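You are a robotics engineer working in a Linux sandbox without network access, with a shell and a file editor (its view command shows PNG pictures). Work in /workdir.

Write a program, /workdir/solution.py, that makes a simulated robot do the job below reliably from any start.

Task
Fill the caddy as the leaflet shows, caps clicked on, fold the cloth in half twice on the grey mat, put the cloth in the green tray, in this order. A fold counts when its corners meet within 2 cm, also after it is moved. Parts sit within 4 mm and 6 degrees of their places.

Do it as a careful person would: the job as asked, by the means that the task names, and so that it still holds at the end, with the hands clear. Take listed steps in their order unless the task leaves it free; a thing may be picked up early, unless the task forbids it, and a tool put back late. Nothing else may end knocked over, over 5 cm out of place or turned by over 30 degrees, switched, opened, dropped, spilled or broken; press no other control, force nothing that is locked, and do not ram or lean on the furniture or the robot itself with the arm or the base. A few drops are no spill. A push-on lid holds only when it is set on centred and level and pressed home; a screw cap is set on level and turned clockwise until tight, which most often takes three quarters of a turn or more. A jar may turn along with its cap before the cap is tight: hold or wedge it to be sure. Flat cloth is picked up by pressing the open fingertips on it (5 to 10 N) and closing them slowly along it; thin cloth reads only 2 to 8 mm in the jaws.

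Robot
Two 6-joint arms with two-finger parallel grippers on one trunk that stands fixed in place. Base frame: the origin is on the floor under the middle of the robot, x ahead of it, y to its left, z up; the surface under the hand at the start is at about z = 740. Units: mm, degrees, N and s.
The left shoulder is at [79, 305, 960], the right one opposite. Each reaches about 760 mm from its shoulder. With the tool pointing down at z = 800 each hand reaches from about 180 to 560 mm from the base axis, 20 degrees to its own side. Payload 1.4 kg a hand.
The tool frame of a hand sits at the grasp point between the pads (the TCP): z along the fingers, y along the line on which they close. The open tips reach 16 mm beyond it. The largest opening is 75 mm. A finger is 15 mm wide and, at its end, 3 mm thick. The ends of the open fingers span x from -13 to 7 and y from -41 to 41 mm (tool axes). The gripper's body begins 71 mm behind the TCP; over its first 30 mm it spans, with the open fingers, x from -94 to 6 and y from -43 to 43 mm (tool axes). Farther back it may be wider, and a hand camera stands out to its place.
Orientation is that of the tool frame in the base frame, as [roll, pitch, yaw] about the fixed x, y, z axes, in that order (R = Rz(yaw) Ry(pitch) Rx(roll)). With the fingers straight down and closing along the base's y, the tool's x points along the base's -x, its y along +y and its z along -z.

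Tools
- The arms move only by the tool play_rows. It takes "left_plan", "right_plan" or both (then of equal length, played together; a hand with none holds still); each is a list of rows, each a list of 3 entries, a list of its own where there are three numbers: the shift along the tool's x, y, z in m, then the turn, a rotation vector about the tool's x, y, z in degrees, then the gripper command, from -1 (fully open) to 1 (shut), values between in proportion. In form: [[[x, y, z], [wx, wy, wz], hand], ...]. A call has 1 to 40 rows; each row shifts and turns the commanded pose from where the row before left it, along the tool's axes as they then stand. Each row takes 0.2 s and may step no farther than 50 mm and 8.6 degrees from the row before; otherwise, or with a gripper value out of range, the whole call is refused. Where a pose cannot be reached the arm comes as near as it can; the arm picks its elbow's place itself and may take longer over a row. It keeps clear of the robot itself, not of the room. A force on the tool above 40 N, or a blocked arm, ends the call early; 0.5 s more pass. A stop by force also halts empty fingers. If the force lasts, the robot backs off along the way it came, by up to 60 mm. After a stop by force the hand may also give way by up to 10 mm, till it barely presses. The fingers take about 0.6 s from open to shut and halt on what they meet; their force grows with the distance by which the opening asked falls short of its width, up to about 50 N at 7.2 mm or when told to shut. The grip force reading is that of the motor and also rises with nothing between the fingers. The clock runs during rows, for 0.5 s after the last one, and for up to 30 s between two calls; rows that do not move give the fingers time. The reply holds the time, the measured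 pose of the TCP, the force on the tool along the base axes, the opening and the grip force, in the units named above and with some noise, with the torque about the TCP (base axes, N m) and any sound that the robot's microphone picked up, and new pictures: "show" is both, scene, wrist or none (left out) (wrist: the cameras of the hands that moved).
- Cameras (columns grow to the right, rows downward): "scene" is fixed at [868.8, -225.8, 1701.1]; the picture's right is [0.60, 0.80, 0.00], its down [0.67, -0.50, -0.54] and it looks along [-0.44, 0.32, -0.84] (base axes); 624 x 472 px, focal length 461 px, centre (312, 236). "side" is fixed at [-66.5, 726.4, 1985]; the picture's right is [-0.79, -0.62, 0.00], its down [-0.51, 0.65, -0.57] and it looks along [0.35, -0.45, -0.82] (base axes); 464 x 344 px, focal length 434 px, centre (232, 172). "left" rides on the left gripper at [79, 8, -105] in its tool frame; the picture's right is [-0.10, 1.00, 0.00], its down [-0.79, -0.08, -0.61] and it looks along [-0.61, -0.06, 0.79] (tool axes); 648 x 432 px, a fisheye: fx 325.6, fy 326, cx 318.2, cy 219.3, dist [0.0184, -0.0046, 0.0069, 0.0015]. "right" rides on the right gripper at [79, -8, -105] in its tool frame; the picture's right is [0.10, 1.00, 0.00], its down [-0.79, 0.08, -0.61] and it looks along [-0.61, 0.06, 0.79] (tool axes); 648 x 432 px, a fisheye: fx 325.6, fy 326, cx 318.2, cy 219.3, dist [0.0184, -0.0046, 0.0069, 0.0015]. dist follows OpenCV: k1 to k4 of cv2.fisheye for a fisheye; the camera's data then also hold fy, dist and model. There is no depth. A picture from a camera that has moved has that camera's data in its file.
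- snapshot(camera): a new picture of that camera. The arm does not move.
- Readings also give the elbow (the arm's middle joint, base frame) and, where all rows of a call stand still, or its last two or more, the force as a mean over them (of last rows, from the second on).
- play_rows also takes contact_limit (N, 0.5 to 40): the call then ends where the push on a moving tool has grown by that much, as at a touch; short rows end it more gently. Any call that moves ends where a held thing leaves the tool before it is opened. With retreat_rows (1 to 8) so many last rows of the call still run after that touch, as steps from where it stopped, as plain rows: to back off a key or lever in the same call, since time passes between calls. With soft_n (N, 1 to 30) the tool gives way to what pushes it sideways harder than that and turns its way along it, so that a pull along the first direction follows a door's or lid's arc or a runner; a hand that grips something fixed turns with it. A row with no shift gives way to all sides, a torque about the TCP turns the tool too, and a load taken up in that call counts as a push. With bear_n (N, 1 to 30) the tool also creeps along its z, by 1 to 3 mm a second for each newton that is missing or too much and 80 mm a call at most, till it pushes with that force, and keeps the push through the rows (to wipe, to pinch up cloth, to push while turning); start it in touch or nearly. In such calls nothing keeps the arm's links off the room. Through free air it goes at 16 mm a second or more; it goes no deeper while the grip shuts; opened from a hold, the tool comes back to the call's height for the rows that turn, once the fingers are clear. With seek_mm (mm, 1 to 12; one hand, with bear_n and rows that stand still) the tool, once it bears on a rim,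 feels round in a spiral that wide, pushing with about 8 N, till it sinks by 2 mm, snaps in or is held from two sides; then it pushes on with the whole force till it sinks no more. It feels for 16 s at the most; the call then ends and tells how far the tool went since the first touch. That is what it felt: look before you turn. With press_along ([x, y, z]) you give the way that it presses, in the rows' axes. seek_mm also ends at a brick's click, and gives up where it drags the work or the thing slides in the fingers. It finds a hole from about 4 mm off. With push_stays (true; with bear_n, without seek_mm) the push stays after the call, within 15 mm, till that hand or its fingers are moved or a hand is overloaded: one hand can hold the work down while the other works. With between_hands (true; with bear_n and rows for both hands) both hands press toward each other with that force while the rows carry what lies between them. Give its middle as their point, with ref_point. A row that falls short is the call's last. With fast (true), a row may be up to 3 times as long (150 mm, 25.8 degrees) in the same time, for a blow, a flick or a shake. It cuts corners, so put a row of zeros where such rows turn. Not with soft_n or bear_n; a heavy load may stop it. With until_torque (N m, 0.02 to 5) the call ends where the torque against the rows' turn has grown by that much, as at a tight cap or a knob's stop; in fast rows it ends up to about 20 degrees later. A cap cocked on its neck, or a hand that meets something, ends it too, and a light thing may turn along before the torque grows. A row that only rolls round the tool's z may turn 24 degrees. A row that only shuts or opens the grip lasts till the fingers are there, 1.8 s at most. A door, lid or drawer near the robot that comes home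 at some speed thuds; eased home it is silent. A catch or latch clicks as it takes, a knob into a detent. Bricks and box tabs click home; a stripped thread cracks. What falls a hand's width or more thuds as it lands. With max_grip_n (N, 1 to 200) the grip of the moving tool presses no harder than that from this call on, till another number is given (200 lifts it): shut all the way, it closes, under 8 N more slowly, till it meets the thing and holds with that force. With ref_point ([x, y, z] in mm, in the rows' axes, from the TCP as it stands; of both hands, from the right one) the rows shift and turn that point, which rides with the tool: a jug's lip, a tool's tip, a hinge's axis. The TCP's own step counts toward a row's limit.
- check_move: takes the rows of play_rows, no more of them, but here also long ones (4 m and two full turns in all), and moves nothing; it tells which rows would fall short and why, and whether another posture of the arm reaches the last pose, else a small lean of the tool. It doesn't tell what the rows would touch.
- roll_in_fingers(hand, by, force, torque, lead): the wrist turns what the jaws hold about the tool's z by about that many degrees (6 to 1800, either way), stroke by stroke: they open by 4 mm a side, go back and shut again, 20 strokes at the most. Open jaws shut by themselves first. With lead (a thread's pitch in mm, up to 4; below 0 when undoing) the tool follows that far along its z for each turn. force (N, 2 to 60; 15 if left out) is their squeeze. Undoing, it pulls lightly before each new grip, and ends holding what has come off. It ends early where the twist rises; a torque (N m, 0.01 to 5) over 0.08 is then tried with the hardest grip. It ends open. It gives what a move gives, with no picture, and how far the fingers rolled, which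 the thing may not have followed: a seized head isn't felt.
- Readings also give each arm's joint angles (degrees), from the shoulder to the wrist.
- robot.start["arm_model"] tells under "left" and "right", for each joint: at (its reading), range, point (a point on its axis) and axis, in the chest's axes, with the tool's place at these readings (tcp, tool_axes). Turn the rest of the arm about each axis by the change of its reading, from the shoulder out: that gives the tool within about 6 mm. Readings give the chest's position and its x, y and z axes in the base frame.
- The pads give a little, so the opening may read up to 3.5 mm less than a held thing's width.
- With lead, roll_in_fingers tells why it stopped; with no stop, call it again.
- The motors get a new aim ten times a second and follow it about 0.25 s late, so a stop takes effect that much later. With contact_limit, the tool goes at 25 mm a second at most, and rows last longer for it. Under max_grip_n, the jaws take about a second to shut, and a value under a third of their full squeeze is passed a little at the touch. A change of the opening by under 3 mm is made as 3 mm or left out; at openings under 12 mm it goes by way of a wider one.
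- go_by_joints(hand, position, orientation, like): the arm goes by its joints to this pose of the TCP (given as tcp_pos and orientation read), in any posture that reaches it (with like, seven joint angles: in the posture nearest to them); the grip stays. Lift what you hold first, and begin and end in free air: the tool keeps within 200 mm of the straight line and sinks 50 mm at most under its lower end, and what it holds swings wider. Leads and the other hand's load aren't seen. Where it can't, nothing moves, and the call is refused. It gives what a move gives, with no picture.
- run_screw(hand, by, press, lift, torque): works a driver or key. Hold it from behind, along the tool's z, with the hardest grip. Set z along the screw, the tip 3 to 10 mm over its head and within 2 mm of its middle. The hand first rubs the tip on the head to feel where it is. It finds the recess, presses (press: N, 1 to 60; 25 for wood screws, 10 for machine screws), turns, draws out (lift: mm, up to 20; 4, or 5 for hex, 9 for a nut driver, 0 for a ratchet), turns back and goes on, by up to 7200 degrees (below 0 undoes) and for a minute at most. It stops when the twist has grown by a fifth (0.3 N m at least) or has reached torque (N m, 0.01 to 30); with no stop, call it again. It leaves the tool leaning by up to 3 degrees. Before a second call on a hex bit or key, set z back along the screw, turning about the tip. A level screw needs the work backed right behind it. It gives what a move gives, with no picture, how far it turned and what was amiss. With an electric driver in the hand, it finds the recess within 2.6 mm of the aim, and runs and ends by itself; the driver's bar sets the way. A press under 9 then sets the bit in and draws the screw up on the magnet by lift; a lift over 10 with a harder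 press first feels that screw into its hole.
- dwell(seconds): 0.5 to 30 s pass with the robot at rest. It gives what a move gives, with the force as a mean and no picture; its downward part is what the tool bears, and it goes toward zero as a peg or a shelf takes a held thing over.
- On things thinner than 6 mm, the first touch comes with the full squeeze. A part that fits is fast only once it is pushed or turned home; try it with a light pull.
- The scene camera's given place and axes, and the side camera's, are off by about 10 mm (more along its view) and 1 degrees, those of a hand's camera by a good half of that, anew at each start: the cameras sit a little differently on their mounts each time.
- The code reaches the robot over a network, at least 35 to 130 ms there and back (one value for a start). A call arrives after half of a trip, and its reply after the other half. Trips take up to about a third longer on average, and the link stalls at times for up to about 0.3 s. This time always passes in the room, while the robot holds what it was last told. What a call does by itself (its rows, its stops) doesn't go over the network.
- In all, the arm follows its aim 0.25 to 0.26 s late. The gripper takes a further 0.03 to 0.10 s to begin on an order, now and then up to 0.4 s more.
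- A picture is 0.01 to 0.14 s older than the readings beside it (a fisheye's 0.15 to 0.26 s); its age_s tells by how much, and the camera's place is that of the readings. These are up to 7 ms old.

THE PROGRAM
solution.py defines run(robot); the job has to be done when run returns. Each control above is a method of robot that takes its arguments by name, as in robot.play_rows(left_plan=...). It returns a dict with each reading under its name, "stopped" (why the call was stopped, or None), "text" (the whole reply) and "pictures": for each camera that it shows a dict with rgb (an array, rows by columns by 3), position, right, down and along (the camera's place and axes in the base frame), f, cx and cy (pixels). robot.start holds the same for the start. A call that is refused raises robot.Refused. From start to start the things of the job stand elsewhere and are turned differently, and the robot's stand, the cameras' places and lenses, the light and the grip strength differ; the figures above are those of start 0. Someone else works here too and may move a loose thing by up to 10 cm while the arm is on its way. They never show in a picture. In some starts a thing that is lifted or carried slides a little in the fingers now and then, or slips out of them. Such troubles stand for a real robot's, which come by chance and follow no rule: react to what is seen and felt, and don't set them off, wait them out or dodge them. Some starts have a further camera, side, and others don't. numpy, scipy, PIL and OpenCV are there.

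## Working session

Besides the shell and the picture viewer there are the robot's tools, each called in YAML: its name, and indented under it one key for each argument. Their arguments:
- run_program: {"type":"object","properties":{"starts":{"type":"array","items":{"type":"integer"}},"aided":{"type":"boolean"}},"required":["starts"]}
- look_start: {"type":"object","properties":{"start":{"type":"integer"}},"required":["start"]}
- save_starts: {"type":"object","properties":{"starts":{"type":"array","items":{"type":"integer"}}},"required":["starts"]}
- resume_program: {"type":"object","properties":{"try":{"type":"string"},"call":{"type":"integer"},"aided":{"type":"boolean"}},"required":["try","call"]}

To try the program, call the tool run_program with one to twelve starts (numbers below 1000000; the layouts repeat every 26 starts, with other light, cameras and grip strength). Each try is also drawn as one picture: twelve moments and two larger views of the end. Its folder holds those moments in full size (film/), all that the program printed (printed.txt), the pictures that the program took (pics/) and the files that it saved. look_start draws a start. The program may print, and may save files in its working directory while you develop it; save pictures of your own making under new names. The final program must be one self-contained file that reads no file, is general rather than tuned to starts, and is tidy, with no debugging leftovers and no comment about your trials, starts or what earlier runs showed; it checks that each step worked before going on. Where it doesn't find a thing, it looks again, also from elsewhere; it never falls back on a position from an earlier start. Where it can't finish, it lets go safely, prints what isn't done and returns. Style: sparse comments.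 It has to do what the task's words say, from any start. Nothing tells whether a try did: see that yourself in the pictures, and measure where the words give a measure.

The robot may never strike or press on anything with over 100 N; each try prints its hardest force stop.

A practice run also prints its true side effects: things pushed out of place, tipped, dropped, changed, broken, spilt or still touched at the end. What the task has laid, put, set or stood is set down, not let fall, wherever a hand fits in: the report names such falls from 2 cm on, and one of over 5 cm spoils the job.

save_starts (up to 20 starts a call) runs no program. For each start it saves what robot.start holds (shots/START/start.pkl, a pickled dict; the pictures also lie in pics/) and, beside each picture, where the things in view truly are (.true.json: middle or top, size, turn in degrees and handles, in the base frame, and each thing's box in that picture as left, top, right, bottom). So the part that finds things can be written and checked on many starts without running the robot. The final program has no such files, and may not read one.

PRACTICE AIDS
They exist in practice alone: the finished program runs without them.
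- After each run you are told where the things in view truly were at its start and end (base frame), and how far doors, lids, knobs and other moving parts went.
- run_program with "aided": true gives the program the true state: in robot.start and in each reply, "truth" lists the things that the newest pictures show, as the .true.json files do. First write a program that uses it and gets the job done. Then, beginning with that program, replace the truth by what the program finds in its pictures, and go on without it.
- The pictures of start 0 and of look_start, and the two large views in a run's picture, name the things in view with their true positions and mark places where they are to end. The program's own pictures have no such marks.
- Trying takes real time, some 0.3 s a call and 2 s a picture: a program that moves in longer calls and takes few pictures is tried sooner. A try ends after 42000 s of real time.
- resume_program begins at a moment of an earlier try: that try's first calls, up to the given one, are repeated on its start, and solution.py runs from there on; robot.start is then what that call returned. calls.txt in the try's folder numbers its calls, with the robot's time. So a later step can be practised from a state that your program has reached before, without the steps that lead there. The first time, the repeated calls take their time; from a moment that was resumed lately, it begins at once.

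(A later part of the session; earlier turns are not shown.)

run_program:
  starts: [3,4,14,0,12,18]
  aided: true

```text
start 3: the program ran to its end; ended at 229 s after 106 calls; force stops 0; side effects: wb cloth is still touched; picture: runs/141_start3/film.png
truly, at the start (base frame, mm): marker caddy middle [557.0, 248.0, 763.0], turned -171.0 degrees; black marker middle [373.0, 397.0, 755.0], turned -90.0 degrees; blue marker middle [373.0, 485.0, 755.0], turned -90.0 degrees; red marker middle [373.0, 355.0, 755.0], turned -90.0 degrees; green marker middle [373.0, 441.0, 755.0], turned -90.0 degrees; board eraser middle [669.0, 444.0, 755.0], turned 115.0 degrees; board spray bottle middle [512.0, 400.0, 798.0], turned -144.0 degrees; black marker cap middle [531.0, 483.0, 750.0], turned 92.0 degrees; blue marker cap middle [363.0, 272.0, 750.0], turned -70.0 degrees; red marker cap middle [464.0, 522.0, 750.0], turned -166.0 degrees; green marker cap middle [273.0, 469.0, 750.0], turned 80.0 degrees; cloth middle [473.0, -29.0, 744.0], its own corners [[293.0, 92.0, 743.0], [351.0, -208.0, 743.0], [652.0, -145.0, 743.0], [598.0, 139.0, 743.0]], 99% lying open; grey mat top [484.0, -5.0, 742.0], turned -90.0 degrees; tray top [680.0, -327.0, 744.0], turned -90.0 degrees
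truly, at the end (base frame, mm): marker caddy middle [557.0, 248.0, 763.0], turned -171.0 degrees; black marker middle [373.0, 397.0, 755.0], turned -90.0 degrees; blue marker middle [373.0, 485.0, 755.0], turned -90.0 degrees; red marker middle [373.0, 355.0, 755.0], turned -90.0 degrees; green marker middle [373.0, 441.0, 755.0], turned -90.0 degrees; board eraser middle [669.0, 444.0, 755.0], turned 115.0 degrees; board spray bottle middle [512.0, 400.0, 798.0], turned -144.0 degrees; black marker cap middle [531.0, 483.0, 750.0], turned 92.0 degrees; blue marker cap middle [363.0, 272.0, 750.0], turned -70.0 degrees; red marker cap middle [464.0, 522.0, 750.0], turned -166.0 degrees; green marker cap middle [273.0, 469.0, 750.0], turned 80.0 degrees; cloth middle [402.0, -87.0, 759.0], its own corners [[413.0, -128.0, 819.0], [431.0, -113.0, 804.0], [465.0, -158.0, 744.0], [417.0, -124.0, 817.0]], 24% lying open; grey mat top [484.0, -5.0, 742.0], turned -90.0 degrees; tray top [680.0, -327.0, 744.0], turned -90.0 degrees; green tray middle [680.0, -327.0, 755.0], turned -90.0 degrees; blue charging module middle [559.0, -490.0, 762.0], turned -87.0 degrees
calls 106 real 503

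start 4: the program ran to its end; ended at 367 s after 177 calls; force stops 0; side effects: none; picture: runs/141_start4/film.png
truly, at the start (base frame, mm): marker caddy middle [601.0, 348.0, 763.0], turned 131.0 degrees; black marker middle [373.0, 447.0, 755.0], turned -90.0 degrees; blue marker middle [373.0, 535.0, 755.0], turned -90.0 degrees; red marker middle [373.0, 405.0, 755.0], turned -90.0 degrees; green marker middle [373.0, 491.0, 755.0], turned -90.0 degrees; board eraser middle [580.0, 525.0, 755.0], turned 60.0 degrees; board spray bottle middle [388.0, 284.0, 798.0], turned -156.0 degrees; black marker cap middle [320.0, 331.0, 750.0], turned -85.0 degrees; blue marker cap middle [431.0, 357.0, 750.0], turned -128.0 degrees; red marker cap middle [476.0, 251.0, 751.0], turned 85.0 degrees; green marker cap middle [487.0, 554.0, 750.0], turned 136.0 degrees; cloth middle [511.0, 55.0, 744.0], its own corners [[341.0, 189.0, 743.0], [376.0, -115.0, 743.0], [681.0, -74.0, 743.0], [648.0, 213.0, 743.0]], 99% lying open; grey mat top [484.0, 45.0, 742.0], turned -90.0 degrees; tray top [662.0, -274.0, 744.0], turned -88.0 degrees
truly, at the end (base frame, mm): marker caddy middle [601.0, 348.0, 763.0], turned 131.0 degrees; black marker middle [373.0, 447.0, 755.0], turned -90.0 degrees; blue marker middle [373.0, 535.0, 755.0], turned -90.0 degrees; red marker middle [373.0, 405.0, 755.0], turned -90.0 degrees; green marker middle [373.0, 491.0, 755.0], turned -90.0 degrees; board eraser middle [580.0, 525.0, 755.0], turned 60.0 degrees; board spray bottle middle [575.0, 408.0, 804.0], turned -105.0 degrees; black marker cap middle [320.0, 331.0, 750.0], turned -85.0 degrees; blue marker cap middle [431.0, 357.0, 750.0], turned -128.0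 degrees; red marker cap middle [476.0, 251.0, 751.0], turned 85.0 degrees; green marker cap middle [487.0, 554.0, 750.0], turned 136.0 degrees; cloth middle [282.0, 120.0, 750.0], its own corners [[226.0, 166.0, 684.0], [231.0, 170.0, 730.0], [216.0, 144.0, 741.0], [230.0, 171.0, 696.0]], 21% lying open; grey mat top [484.0, 45.0, 742.0], turned -90.0 degrees; tray top [662.0, -274.0, 744.0], turned -88.0 degrees
calls 177 real 701

start 14: the program ran to its end; ended at 212 s after 89 calls; force stops 0; side effects: wb cloth is still touched; picture: runs/141_start14/film.png
truly, at the start (base frame, mm): marker caddy middle [522.0, 297.0, 763.0], turned -86.0 degrees; black marker middle [373.0, 347.0, 755.0], turned -90.0 degrees; blue marker middle [373.0, 435.0, 755.0], turned -90.0 degrees; red marker middle [373.0, 305.0, 755.0], turned -90.0 degrees; green marker middle [373.0, 391.0, 755.0], turned -90.0 degrees; board eraser middle [652.0, 215.0, 755.0], turned -85.0 degrees; board spray bottle middle [535.0, 440.0, 798.0], turned 80.0 degrees; black marker cap middle [367.0, 246.0, 750.0], turned -37.0 degrees; blue marker cap middle [290.0, 194.0, 750.0], turned 41.0 degrees; red marker cap middle [377.0, 160.0, 750.0], turned 153.0 degrees; green marker cap middle [428.0, 218.0, 750.0], turned -153.0 degrees; cloth middle [520.0, -78.0, 744.0], its own corners [[362.0, 70.0, 743.0], [370.0, -235.0, 743.0], [678.0, -221.0, 743.0], [671.0, 67.0, 743.0]], 99% lying open; grey mat top [484.0, -55.0, 742.0], turned -90.0 degrees; tray top [715.0, -398.0, 744.0], turned -92.0 degrees
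truly, at the end (base frame, mm): marker caddy middle [522.0, 297.0, 763.0], turned -86.0 degrees; black marker middle [373.0, 347.0, 755.0], turned -90.0 degrees; blue marker middle [373.0, 435.0, 755.0], turned -90.0 degrees; red marker middle [373.0, 305.0, 755.0], turned -90.0 degrees; green marker middle [373.0, 391.0, 755.0], turned -90.0 degrees; board eraser middle [652.0, 215.0, 755.0], turned -85.0 degrees; board spray bottle middle [535.0, 440.0, 798.0], turned 80.0 degrees; black marker cap middle [367.0, 246.0, 750.0], turned -37.0 degrees; blue marker cap middle [290.0, 194.0, 750.0], turned 41.0 degrees; red marker cap middle [377.0, 160.0, 750.0], turned 153.0 degrees; green marker cap middle [428.0, 218.0, 750.0], turned -153.0 degrees; cloth middle [391.0, -114.0, 757.0], its own corners [[410.0, -148.0, 814.0], [419.0, -138.0, 803.0], [459.0, -178.0, 744.0], [420.0, -135.0, 830.0]], 25% lying open; grey mat top [484.0, -55.0, 742.0], turned -90.0 degrees; tray top [715.0, -398.0, 744.0], turned -92.0 degrees; green tray middle [715.0, -398.0, 755.0], turned -92.0 degrees; blue charging module middle [559.0, -540.0, 762.0], turned -87.0 degrees
calls 89 real 469

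start 0: the program ran to its end; ended at 263 s after 131 calls; force stops 0; side effects: wb cloth is still touched; picture: runs/141_start0/film.png
truly, at the start (base frame, mm): marker caddy middle [598.0, 318.0, 764.0], turned 62.0 degrees; black marker middle [373.0, 447.0, 755.0], turned -90.0 degrees; blue marker middle [373.0, 535.0, 755.0], turned -90.0 degrees; red marker middle [373.0, 405.0, 755.0], turned -90.0 degrees; green marker middle [373.0, 491.0, 755.0], turned -90.0 degrees; board eraser middle [590.0, 507.0, 755.0], turned 161.0 degrees; board spray bottle middle [312.0, 299.0, 798.0], turned 27.0 degrees; black marker cap middle [473.0, 379.0, 750.0], turned 96.0 degrees; blue marker cap middle [448.0, 322.0, 750.0], turned 25.0 degrees; red marker cap middle [458.0, 271.0, 750.0], turned -10.0 degrees; green marker cap middle [359.0, 366.0, 750.0], turned -173.0 degrees; cloth middle [445.0, 37.0, 744.0], its own corners [[273.0, 169.0, 741.0], [312.0, -134.0, 743.0], [617.0, -90.0, 743.0], [580.0, 196.0, 743.0]], 99% lying open; grey mat top [484.0, 45.0, 742.0], turned -90.0 degrees; tray top [589.0, -276.0, 744.0], turned -92.0 degrees
truly, at the end (base frame, mm): marker caddy middle [598.0, 318.0, 764.0], turned 62.0 degrees; black marker middle [373.0, 447.0, 755.0], turned -90.0 degrees; blue marker middle [373.0, 535.0, 755.0], turned -90.0 degrees; red marker middle [373.0, 405.0, 755.0], turned -90.0 degrees; green marker middle [373.0, 491.0, 755.0], turned -90.0 degrees; board eraser middle [590.0, 507.0, 755.0], turned 161.0 degrees; board spray bottle middle [643.0, 363.0, 805.0], turned -69.0 degrees; black marker cap middle [473.0, 379.0, 750.0], turned 96.0 degrees; blue marker cap middle [448.0, 322.0, 750.0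], turned 25.0 degrees; red marker cap middle [458.0, 271.0, 750.0], turned -10.0 degrees; green marker cap middle [359.0, 366.0, 750.0], turned -173.0 degrees; cloth middle [406.0, -58.0, 755.0], its own corners [[438.0, -84.0, 817.0], [432.0, -89.0, 798.0], [474.0, -123.0, 750.0], [435.0, -84.0, 809.0]], 26% lying open; grey mat top [484.0, 45.0, 742.0], turned -90.0 degrees; tray top [589.0, -276.0, 744.0], turned -92.0 degrees; green tray middle [589.0, -276.0, 755.0], turned -92.0 degrees; blue charging module middle [559.0, -440.0, 762.0], turned -87.0 degrees
calls 131 real 486

start 12: the program ran to its end; ended at 296 s after 147 calls; force stops 0; side effects: wb cloth is still touched; picture: runs/141_start12/film.png
truly, at the start (base frame, mm): marker caddy middle [571.0, 362.0, 763.0], turned -6.0 degrees; black marker middle [423.0, 497.0, 755.0], turned -90.0 degrees; blue marker middle [423.0, 585.0, 755.0], turned -90.0 degrees; red marker middle [423.0, 455.0, 755.0], turned -90.0 degrees; green marker middle [423.0, 541.0, 755.0], turned -90.0 degrees; board eraser middle [563.0, 501.0, 755.0], turned -7.0 degrees; board spray bottle middle [325.0, 233.0, 798.0], turned 72.0 degrees; black marker cap middle [327.0, 352.0, 750.0], turned 163.0 degrees; blue marker cap middle [429.0, 307.0, 750.0], turned -158.0 degrees; red marker cap middle [325.0, 452.0, 750.0], turned -124.0 degrees; green marker cap middle [723.0, 469.0, 750.0], turned -174.0 degrees; cloth middle [534.0, 95.0, 744.0], its own corners [[363.0, 227.0, 743.0], [400.0, -76.0, 743.0], [705.0, -32.0, 743.0], [670.0, 253.0, 743.0]], 99% lying open; grey mat top [534.0, 95.0, 742.0], turned -90.0 degrees; tray top [695.0, -223.0, 744.0], turned -107.0 degrees
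truly, at the end (base frame, mm): marker caddy middle [645.0, 355.0, 763.0], turned -7.0 degrees; black marker middle [423.0, 497.0, 755.0], turned -90.0 degrees; blue marker middle [423.0, 585.0, 755.0], turned -90.0 degrees; red marker middle [423.0, 455.0, 755.0], turned -90.0 degrees; green marker middle [423.0, 541.0, 755.0], turned -90.0 degrees; board eraser middle [563.0, 501.0, 755.0], turned -7.0 degrees; board spray bottle middle [704.0, 327.0, 804.0], turned 133.0 degrees; black marker cap middle [327.0, 352.0, 750.0], turned 163.0 degrees; blue marker cap middle [429.0, 307.0, 750.0], turned -158.0 degrees; red marker cap middle [325.0, 452.0, 750.0], turned -124.0 degrees; green marker cap middle [723.0, 469.0, 750.0], turned -174.0 degrees; cloth middle [461.0, 16.0, 756.0], its own corners [[482.0, -21.0, 819.0], [494.0, -10.0, 808.0], [521.0, -47.0, 762.0], [482.0, -19.0, 818.0]], 26% lying open; grey mat top [534.0, 95.0, 742.0], turned -90.0 degrees; tray top [695.0, -223.0, 744.0], turned -107.0 degrees; green tray middle [695.0, -223.0, 755.0], turned -107.0 degrees; blue charging module middle [609.0, -390.0, 762.0], turned -87.0 degrees
calls 147 real 543

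start 18: the program ran to its end; ended at 287 s after 146 calls; force stops 0; side effects: wb cloth is still touched; picture: runs/141_start18/film.png
truly, at the start (base frame, mm): marker caddy middle [691.0, 256.0, 763.0], turned 2.0 degrees; black marker middle [473.0, 397.0, 755.0], turned -90.0 degrees; blue marker middle [473.0, 485.0, 755.0], turned -90.0 degrees; red marker middle [473.0, 355.0, 755.0], turned -90.0 degrees; green marker middle [473.0, 441.0, 755.0], turned -90.0 degrees; board eraser middle [718.0, 420.0, 755.0], turned 51.0 degrees; board spray bottle middle [516.0, 222.0, 798.0], turned 91.0 degrees; black marker cap middle [392.0, 222.0, 750.0], turned -145.0 degrees; blue marker cap middle [440.0, 222.0, 750.0], turned -79.0 degrees; red marker cap middle [358.0, 466.0, 750.0], turned -42.0 degrees; green marker cap middle [533.0, 302.0, 750.0], turned -52.0 degrees; cloth middle [584.0, -5.0, 744.0], its own corners [[413.0, 127.0, 743.0], [450.0, -176.0, 743.0], [755.0, -132.0, 743.0], [720.0, 153.0, 743.0]], 99% lying open; grey mat top [584.0, -5.0, 742.0], turned -90.0 degrees; tray top [759.0, -339.0, 744.0], turned -96.0 degrees
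truly, at the end (base frame, mm): marker caddy middle [691.0, 256.0, 763.0], turned 2.0 degrees; black marker middle [473.0, 397.0, 755.0], turned -90.0 degrees; blue marker middle [473.0, 485.0, 755.0], turned -90.0 degrees; red marker middle [473.0, 355.0, 755.0], turned -90.0 degrees; green marker middle [473.0, 441.0, 755.0], turned -90.0 degrees; board eraser middle [718.0, 420.0, 755.0], turned 51.0 degrees; board spray bottle middle [751.0, 237.0, 804.0], turned 90.0 degrees; black marker cap middle [392.0, 222.0, 750.0], turned -145.0 degrees; blue marker cap middle [440.0, 222.0, 750.0], turned -79.0 degrees; red marker cap middle [358.0, 466.0, 750.0], turned -42.0 degrees; green marker cap middle [533.0, 302.0, 750.0], turned -52.0 degrees; cloth middle [477.0, -73.0, 757.0], its own corners [[496.0, -126.0, 810.0], [501.0, -102.0, 800.0], [545.0, -147.0, 753.0], [502.0, -101.0, 804.0]], 26% lying open; grey mat top [584.0, -5.0, 742.0], turned -90.0 degrees; tray top [759.0, -339.0, 744.0], turned -96.0 degrees; green tray middle [759.0, -339.0, 755.0], turned -96.0 degrees; blue charging module middle [659.0, -490.0, 762.0], turned -87.0 degrees
calls 146 real 513
```

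```bash
cd /workdir && ./cy.sh 141; bash at.sh 141 | sed 's/site.*\]//'; ./cv.sh 4 '141*/v_*before*' '141*/v_*up*'
```

```text
0: t245,side218,deep(44,48,50) l7/1.9 r2/1.9 F1 -3,-6,2|-6,7,10 l8/3.6 F2 9,3,3|0,5,2|-3,15,18 S24 t25 r14/5.2 .up  9 1 8|63 7 56|62 -1 75|64 1 67 3.4 STUCK missed
3: out2-7,deep(46,48,50) l5/2.2 r4/2.5 F1 -5,-8,9|-10,5,10 l7/2.2 l8/3.6 F2 -3,-14,6|8,6,3|-14,9,15 S27 t43 r14/3.9 .up  8 -2 2|64 -6 62|65 17 77|65 11 75 3.6 STUCK missed
4: out2-7,deep(46,48,50) l1/2.1 r1/2.5 F1 -4,-11,3|-8,3,10 l8/1.7 l8/2.7 l8/3.6 F2 6,-17,10|12,20,2|-16,8,13 S38 t41 r14/4.8 .up  64 1 55|64 -22 62|64 -5 76|67 11 73 4.4 .free  26 14 -1|34 -15 -12|35 -9 -58|36 -15 -46 29.4
12: out2-7,deep(46,48,50) l2/1.6 r2/2.0 F1 -6,-8,9|-11,12,14 l8/2.0 l8/3.5 F2 0,-3,4|6,11,4|-10,8,15 S20 t26 r19/4.3 .up  20 1 20|65 -6 66|66 10 77|67 9 76 3.9 STUCK missed
14: t245,side218,deep(44,48,50) l2/2.2 r3/2.5 F1 -6,-8,10|-6,6,10 l8/6.0 F2 -4,-16,6|-3,0,3|-1,-12,19 S22 t22 r15/3.8 .up  9 1 2|66 4 61|64 18 72|67 1 88 3.7 STUCK missed
18: t245,side218,deep(44,48,50) l2/1.9 r2/2.6 F1 -8,-11,12|-10,3,9 l12/3.0 F2 -23,-18,0|-7,-1,4|-6,-4,21 S30 t41 r16/4.1 .up  9 3 11|72 5 58|58 25 68|72 3 62 4.1 STUCK missed
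0   92  118   c3   -6,-159, 19
12   96  134   c3   -8,-147, 16
14   54  77   c3  -19,-141, 20
18   105  131   c3  -37,-151, 22
3   53  93   c3  -29,-151, 16
4   97  152   c3  -24,-136, 14
```

View /workdir/tmp/a.png

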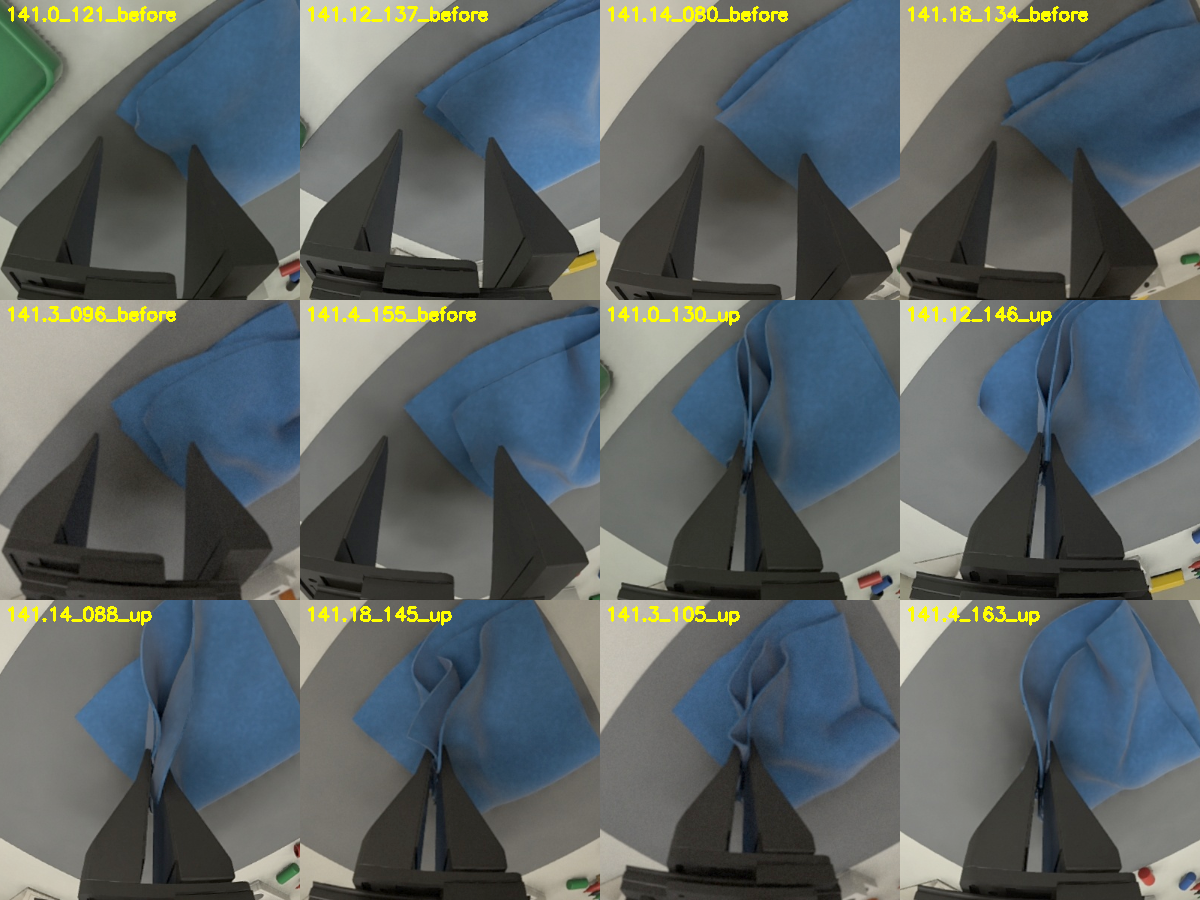

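```bash
cd /workdir && ls && wc -l src/*.py dev/*.py && cat dev/old11_cloth.txt
```

```text
at.sh
build.py
cal5.py
camlib.py
cm.sh
cs.sh
ctl.py
ctl2.py
ctl3.py
cv.sh
cx.py
cy.sh
cz.sh
dev
ed.py
exp1.py
exp2.py
exp3.py
fit1.py
fit2.py
layouts.py
lib.py
mock.py
mont.py
off.py
ortho.py
pics
reach.sh
rs.sh
runs
sfm.py
shots
show.py
sm.sh
solution.py
src
start0
t1.py
t10.py
t11.py
t12.py
t13.py
t14.py
t15.py
t16.py
t17.py
t2.py
t20.py
t21.py
t22.py
t23.py
t24.py
t25.py
t26.py
t27.py
t28.py
t3.py
t30.py
t31.py
t32.py
t33.py
t34.py
t4.py
t40.py
t5.py
t6.py
t7.py
t8.py
t9.py
tmp
tp.py
tp2.py
tp3.py
tp4.py
tp5.py
tp6.py
tr.py
tt.py
tz.py
var.sh
   116 src/a_kin.py
   109 src/b_shapes.py
   130 src/c_arm.py
   178 src/d_view.py
   155 src/e_calib.py
   239 src/f_things.py
   142 src/g_motion.py
   105 src/h_survey.py
   192 src/i_plan.py
   291 src/j_hands.py
   150 src/k_caddy.py
   157 src/l_pinch.py
   267 src/m_cloth.py
    39 src/n_run.py
    18 dev/ax.py
    12 dev/cd1.py
    20 dev/cd2.py
    49 dev/cdbg.py
    20 dev/cgo.py
    68 dev/cl.py
    25 dev/cl1.py
    16 dev/cl10.py
    10 dev/cl11.py
    23 dev/cl12.py
    36 dev/cl13.py
    22 dev/cl14.py
    26 dev/cl2.py
    36 dev/cl3.py
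    30 dev/cl4.py
    23 dev/cl5.py
    16 dev/cl6.py
    39 dev/cl7.py
    20 dev/cl8.py
    15 dev/cl9.py
    72 dev/cm.py
    40 dev/ctl1.py
    25 dev/dbg.py
    30 dev/f2.py
    13 dev/full.py
     9 dev/go.py
    29 dev/ls.py
    14 dev/ph.py
    23 dev/probe.py
    25 dev/pw.py
    56 dev/rec.py
    21 dev/sc.py
    18 dev/sl.py
    24 dev/sp.py
    18 dev/st1.py
    27 dev/st2.py
    18 dev/st3.py
    26 dev/st4.py
     5 dev/surv.py
    44 dev/survey1.py
    29 dev/wk.py
  3360 total
SIDE = 308.
HAND = {'left': 1, 'right': -1}
PEEL = [(-178, 80, 50, 40), (-130, 98, 52, 5), (-66, 68, 46, -35), (-20, 20, 26, -45)]
DRAPE = [(240, 250), (220, 195), (165, 140), (105, 92), (45, 45), (0, 7)]


class Folder(Pincher):
    """Folds the cloth and puts it into the tray."""

    def near_corners(self):
        """The left and the right corner of the edge that faces the robot."""
        views, (x, y, _) = [], self.mat.p
        for arm in self.arms * 3:
            views += self.tour(arm, self.on_mat(-80, 60 * HAND[arm.side]), 4)
            with suppress(Stuck):
                outline, cut = cloth_outline(views, Map(x - 260, x + 300, y - 320, y + 320, 2), MAT + 2)
                corners = corners_of(outline)
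                left, right = map(level, np.roll(corners, -np.argmax(corners @ [-1, 1]), 0)[:2])
                if not cut.any() and abs(norm(left - right) - SIDE) < 25:
                    self.park(arm)
                    return {self.left: left, self.right: right}
        raise Stuck('the cloth was not found lying open')

    def holding(self, arm, spot, way, pitch=0., also=()):
        """The pose that brings the held cloth to a spot."""
        return self.posture(arm, spot, way, arm.facing, range(-60, 61, 3), pitch, 10, also, range(-40, 41, 10), apart=False)

    def pick(self, arm, corner, edges, depth, layers, facings):
        """Looks at a corner, whose edges face two ways, and scoops it up; returns its place and whether it is held."""
        def place():
            options = []
            for twist, facing in product(range(-40, 41, 8), facings):
                with suppress(Stuck):
                    way = rot(2, twist) @ -unit(sum(edges))
                    tool = self.astride(arm, corner, way, facing, depth, layers)
                    options.append((slant(tool) ** 2 + .7 * (layers * twist) ** 2 + 500 * (facing != facings[0]), facing, tool, way))
            if not options:
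                raise Stuck('the cloth is out of reach')
            _, arm.facing, tool, way = min(options, key=lambda option: option[0])
            return tool, way

        for aside in (0, 30, 0, -30, 0):
            tool = place()[0]
            with suppress(Stuck):
                self.hover(arm, tool.shifted(abs(aside) * UP - aside * level(tool.R[:, 0], 0)), depth + 6)
            view = self.look(arm)
            seen = cloth_corner([view], corner, *edges, self.ground(corner) + 2 * layers - 1, 60)
            self.tell('end ' + arm.side, seen, view)  # dev
            if seen is not None:
                miss = seen - corner
                corner = seen if layers == 1 else corner + miss * min(.4, 4 / max(norm(miss), 1))
                if not aside and (layers > 1 or norm(miss) < 15):
                    break
        facings = [arm.facing]
        tool, way = place()
        return corner, way, self.scoop(arm, tool, way, layers)

    def unroll(self, hinges, depth, layers, iron=3):
        """Sets the held pleats down, each at a spot and facing a way; the front finger lets go, and the rear one combs and presses them flat."""
        low, wide, comb = 5 + 2 * layers, min(depth + 8, 44 if layers < 4 else 30), depth - K('comb', 12)
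        tools = {arm: self.holding(arm, spot + low * UP, way, also=[(comb + wide / 2) * way]) for arm, (spot, way) in hinges.items()}

        def poses(*vias):
            return {arm: [tools[arm].shifted(on * way + up * UP + np.copysign(wide / 2, tools[arm].R[:, 1] @ way) * tools[arm].R[:, 1]) for on, up in vias]
                    for arm, (_, way) in hinges.items()}

        self.carry({arm: [tool] for arm, tool in tools.items()}, free=False)
        for arm, tool in tools.items():
            self.settle(arm, (tool * Pose(TIP)).p, TIP, 1.5, 2)
        self.tell('laid%.0f' % slant(tool))  # dev
        self.carry(poses((0, 0)), 6, wide)
        self.carry(poses((comb, 1)), 6)
        self.tell('combed', None, self.look(arm))  # dev
        if iron:
            self.carry(poses((comb, 1 - low)), 4, free=False)
            self.play({arm: np.linspace(arm.order, self.bearing_on(arm, -iron * UP, TIP), 4)[1:] for arm in hinges})
        self.carry(poses((comb, 12), (comb, 38)), 12, free=False)

    def take_corners(self, corners):
        """Each hand takes a near corner and they pull the edge between them taut."""
        axes = rot(2, bearing(corners[self.left] - corners[self.right]) - 90)
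        (ahead, left, _), insets = axes.T, {}
        for more in (0, 4, 12, 12, 24):
            for arm in [arm for arm in self.arms if arm not in insets]:
                hand = HAND[arm.side]
                corners[arm], _, held = self.pick(arm, corners[arm], (-ahead, hand * left), K('h', 30) - 2 * hand + more, 1, (-hand, hand))
                if held:
                    insets[arm] = level(arm.grasp - corners[arm], 0) @ axes
                else:
                    self.rise(arm)
            if len(insets) == 2:
                down = {arm: arm.tool() for arm in self.arms}
                with suppress(Slipped):
                    self.carry({arm: [down[arm].shifted(30 * UP + HAND[arm.side] * left * shift) for shift in (0, 12)] for arm in self.arms}, free=False)
                log('   insets', *[v[:2].round() for v in insets.values()], 'span %.0f' % ((self.tip(self.left) - self.tip(self.right)) @ left))  # dev
                insets = {arm: inset for arm, inset in insets.items() if arm.opening > HELD}
                if len(insets) == 2:
                    self.insets, self.span = insets, norm(self.tip(self.left) - self.tip(self.right))
                    return
                self.carry({arm: [down[arm].shifted((3 if arm in insets else 30) * UP)] for arm in self.arms})
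        raise Stuck('a corner of the cloth could not be picked up')

    def site(self):
        """Where the cloth's far edge is to lie, and the arm that then best reaches both its ends."""
        options = []
        for arm, x, y in product(self.arms, (20, 0, -20), (-8, 7, 22)):
            edge = self.mat * flat(x, y, 0)
            left, right = edge.carry(np.array([[0, SIDE / 2, 0], [0, -SIDE / 2, 0]]))
            tilt = lambda arm, spot, yaw, facing, *leans: slant(self.posture(arm, spot, edge.R @ heading(yaw), facing, *leans, width=60, twists=(-15, 0, 15)))
            with suppress(Stuck):
                tilts = np.array([tilt(self.left, left + 20 * heading(60), 45, -1), 1.4 * tilt(arm, left, -135, 1, [0]), tilt(arm, right, -45, 1), 2 * max(440 - edge.p[0], 0)])
                options.append((tilts @ tilts + .3 * ((x - 10) ** 2 + (y - 7) ** 2), edge, arm))
        return min(options, key=lambda option: option[0], default=(0, self.mat, self.left))[1:]

    def far_corners(self, corners, radius):
        left = unit(corners[self.left] - corners[self.right])
        for arm in self.arms:
            view = self.look(arm)
            seen = cloth_corner([view], corners[arm], np.cross(left, UP), HAND[arm.side] * left, MAT + 1, radius)
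            self.tell('far ' + arm.side, seen, view)  # dev
            corners[arm] = corners[arm] if seen is None else seen
        log('  at', *(self.mat.inv().carry(np.array(list(corners.values())))[:, :2].round()))  # dev
        return Pose(sum(corners.values()) / 2, rot(2, bearing(corners[self.left] - corners[self.right]) - 90))

    def stretched(self, edge, back, up, yaw):
        """Where each hand holds its corner, and the way it faces, so far back and up from where the held edge is to lie."""
        return {arm: ((edge * Pose([-back - self.insets[arm][0], HAND[arm.side] * self.span / 2 - K('bias', 3), up])).p,
                      edge.R @ heading(HAND[arm.side] * yaw)) for arm in self.arms}

    def spread(self, edge, *vias):
        self.carry({arm: [self.holding(arm, *self.stretched(edge, *via)[arm]) for via in vias] for arm in self.arms}, 12, free=False)

    def fold_once(self):
        """Both hands take the near corners, draw the cloth to the near part of the mat and lay them on the far ones."""
        self.fixtures[0] = box(-2000, 2000, -2000, 2000, 0, TABLE + 22)
        goal, self.peeler = self.site()
        log('   site', (self.mat.inv() * goal).p[:2], self.peeler.side)  # dev
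        self.take_corners(self.near_corners())
        goal = goal * flat(-5, 6, 0, 5)
        corners = {arm: (goal * Pose([20, HAND[arm.side] * SIDE / 2, 0])).p for arm in self.arms}
        self.spread(goal, (50, 235, 0))
        miss = (goal.inv() * self.far_corners(corners, 70)).p
        self.spread(goal * flat(-np.clip(miss[0], 10, 70), -np.clip(miss[1], -30, 30), 0), (50, 235, 0), (105, 165, 0))
        self.spread(self.far_corners(corners, 70), (135, 130, 10), (65, 62, 32))
        edge = self.far_corners(corners, 40)
        self.spread(edge, (20, 22, 45))
        self.unroll(self.stretched(edge, K('short', 4), 0, 45), max(map(norm, self.insets.values())), 1)
        for arm in self.arms:
            view = self.look(arm)
            seen = cloth_corner([view], corners[arm], edge.R[:, 0], HAND[arm.side] * edge.R[:, 1], MAT + 3, 60)
            self.tell('opened', None, view); log('    over', seen if seen is None else (seen - corners[arm]).round()[:2])  # dev
        self.ends = corners

    def fold_again(self):
        """One hand peels the left end over: first toward the crease, which flips the end, then out to the right corners."""
        arm, corner, target = self.peeler, self.ends[self.left], self.ends[self.right]
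        across = unit(target - corner)
        ahead = np.cross(UP, across)
        self.park(self.other(arm))
        for depth in K('deep', (35, 46, 48)):
            corner, way, held = self.pick(arm, corner, (ahead, -across), depth, 2, [1])
            down = arm.tool()
            self.carry({arm: [down.shifted(22 * UP + 5 * way), self.holding(arm, level(arm.grasp + 42 * way, MAT + 38), way)]}, 12)
            view = self.look(arm)
            self.tell('raised', None, view)  # dev
            if held and not self.left_behind(view, corner + 25 * way, way):
                break
            self.carry({arm: [down.shifted(22 * UP + 5 * way), down.shifted(2 * UP)]}, 8, free=False)
            self.carry({arm: [down.shifted(4 * UP - way * depth / 2)]}, 5, depth)
            self.rise(arm)
        else:
            raise Stuck('the two left corners could not be picked up')
        inset = level(arm.grasp - corner, 0)
        hinge = target + (inset @ ahead + K('hx', -1)) * ahead - (inset @ across - K('hy', 2)) * across
        log('   inset %.0f %.0f' % (inset @ ahead, inset @ across))  # dev
        self.carry({arm: [self.holding(arm, hinge + on * across - back * ahead + up * UP, rot(2, -yaw) @ across) for on, back, up, yaw in K('peel', PEEL)]}, K('step', 12))
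        self.unroll({arm: (hinge, unit(across + ahead))}, norm(inset), 2)
        self.stack = target, (ahead, across)

    def left_behind(self, view, corner, inward):
        """Tells whether a picture still shows cloth where a corner lay."""
        spots = corner + np.concatenate([depth * rot(2, np.arange(-30, 31, 10)) @ unit(inward) for depth in (12, 15, 18)])
        log('   blue %.2f' % blueness(view, spots), view.sees(spots).sum())  # dev
        return blueness(view, spots) > .5

    def shift_tray(self, goal):
        """The right hand slides the tray by its near wall."""
        arm = self.right
        for _ in range(3):
            self.park(self.left)
            inward = rot(2, (bearing(self.tray.pose.R[:, 0]) + 45) % 90 - 45)[:, 0]
            spot, shift = level(self.tray.pose.p - 99.5 * inward, TABLE + 14), level(goal - self.tray.pose.p, 0)
            if norm(shift) < 35:
                return
            tool = self.posture(arm, spot, inward, 1, also=[40 * UP, shift, shift + 40 * UP], twists=(0, 180), width=30, skip=[self.tray])
            self.grip([arm], 30, 4)
            self.travel(arm, arm.joints(tool * Pose(-35 * UP)))
            self.settle(arm, spot - 30 * tool.R[:, 2], TIP, 2)
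            self.glide(arm, tool, 10)
            self.grip([arm], 0, 6, max_grip_n=10)
            log('   tray tilt %.0f' % slant(tool), self.tip(arm) - spot, arm.opening)  # dev
            with suppress(Slipped):
                self.glide(arm, tool.shifted(shift), 8, False)
            self.tray.pose = self.tray.pose.shifted(level(self.tip(arm) - spot, 0))
            self.grip([arm], 30, 4)
            self.glide(arm, arm.tool() * Pose(-40 * UP))
            self.find(self.tray)
        raise Stuck('the tray could not be slid along')

    def trailing(self, spot, way, vias):
        """Poses, so far back and up from a spot, in which the right hand holds the corners along the slope of the pack behind them."""
        return [self.holding(self.right, spot - back * way + up * UP, np.cross(UP, way), pitch=min(10 + up / 3, 60)) for back, up in vias]

    def draping(self):
        """The way to the better of the tray's far corners, and the poses that lead there."""
        options = []
        for way in turn(np.outer([45, 135, 225, 315], UP)) @ self.tray.pose.R[:, 0]:
            with suppress(Stuck):
                poses = self.trailing(level(self.tray.pose.p + K('corner', 92) * way, TABLE + 4), way, K('drape', DRAPE))
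                options.append((slant(poses[-1]) - 60 * way @ unit(self.tray.pose.p - SHOULDER['right']), way, poses))
        if not options:
            raise Stuck('the tray is out of reach')
        return min(options, key=lambda option: option[0])[1:]

    def stow(self):
        """The right hand lifts the pack by its four corners and trails it into the tray, which it first draws within reach."""
        arm, (corner, edges) = self.right, self.stack
        out = unit(sum(edges))
        self.find(self.tray)
        home = self.tray.pose.p
        excess = norm((home - SHOULDER['right'])[:2]) - 510
        if excess > 75:
            self.shift_tray(home + [-excess, np.clip(self.on_mat(0, -325)[1] - home[1], -15, 15), 0])
        self.park(self.left)
        arm.facing = -1
        way, poses = self.draping()
        log('   drape way %.0f' % bearing(way), 'tilt %.0f' % slant(poses[-1]))  # dev
        grip = lambda spot: self.posture(arm, level(spot), np.cross(UP, out), -1, [0], 8, OPEN, [40 * UP], (0, -8, 8, -16, 16))
        for _ in range(3):
            self.hover(arm, grip(corner - 20 * out), OPEN)
            view = self.look(arm)
            outmost = cloth_corner([view], corner, *edges, MAT + 4)
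            self.tell('stack', None, view); log('    union', outmost if outmost is None else (outmost - corner).round()[:2])  # dev
            outmost = corner if outmost is None else outmost
            if self.straddle(arm, grip(outmost - np.clip((outmost - corner) @ out + K('deepest', 19), 21, 29) * out)):
                break
            self.carry({arm: [arm.tool()] * 4}, 5, 45)
            self.rise(arm)
            self.pat(arm, corner - 20 * out + 5 * UP)
        else:
            raise Stuck('the four corners could not be picked up')
        self.rise(arm, 38)
        self.tell('lifted', None, self.look(arm))  # dev
        self.carry({arm: self.trailing(level(self.tip(arm)), out, [(30, 125), (90, 210), (110, 250)])})
        self.carry({arm: poses[:1]})
        self.carry({arm: poses[1:]}, 12)
        self.turned = rot(2, bearing(way) - bearing(out))  # dev
        self.tell('down')  # dev
        self.carry({arm: [arm.tool()] * 4}, 5, K('wide4', 28))
        spot = level(self.tip(arm), TABLE + 4)
        self.carry({arm: self.trailing(spot, way, [(0, 22), (0, 57)])})
        self.tell('freed', None, self.look(arm))  # dev
        for back in K('pats', (6,)):
            self.pat(arm, spot - back * way + 6 * UP)
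        self.tell('patted', None, self.look(arm))  # dev
        if excess > 75:
            self.shift_tray(home)
```

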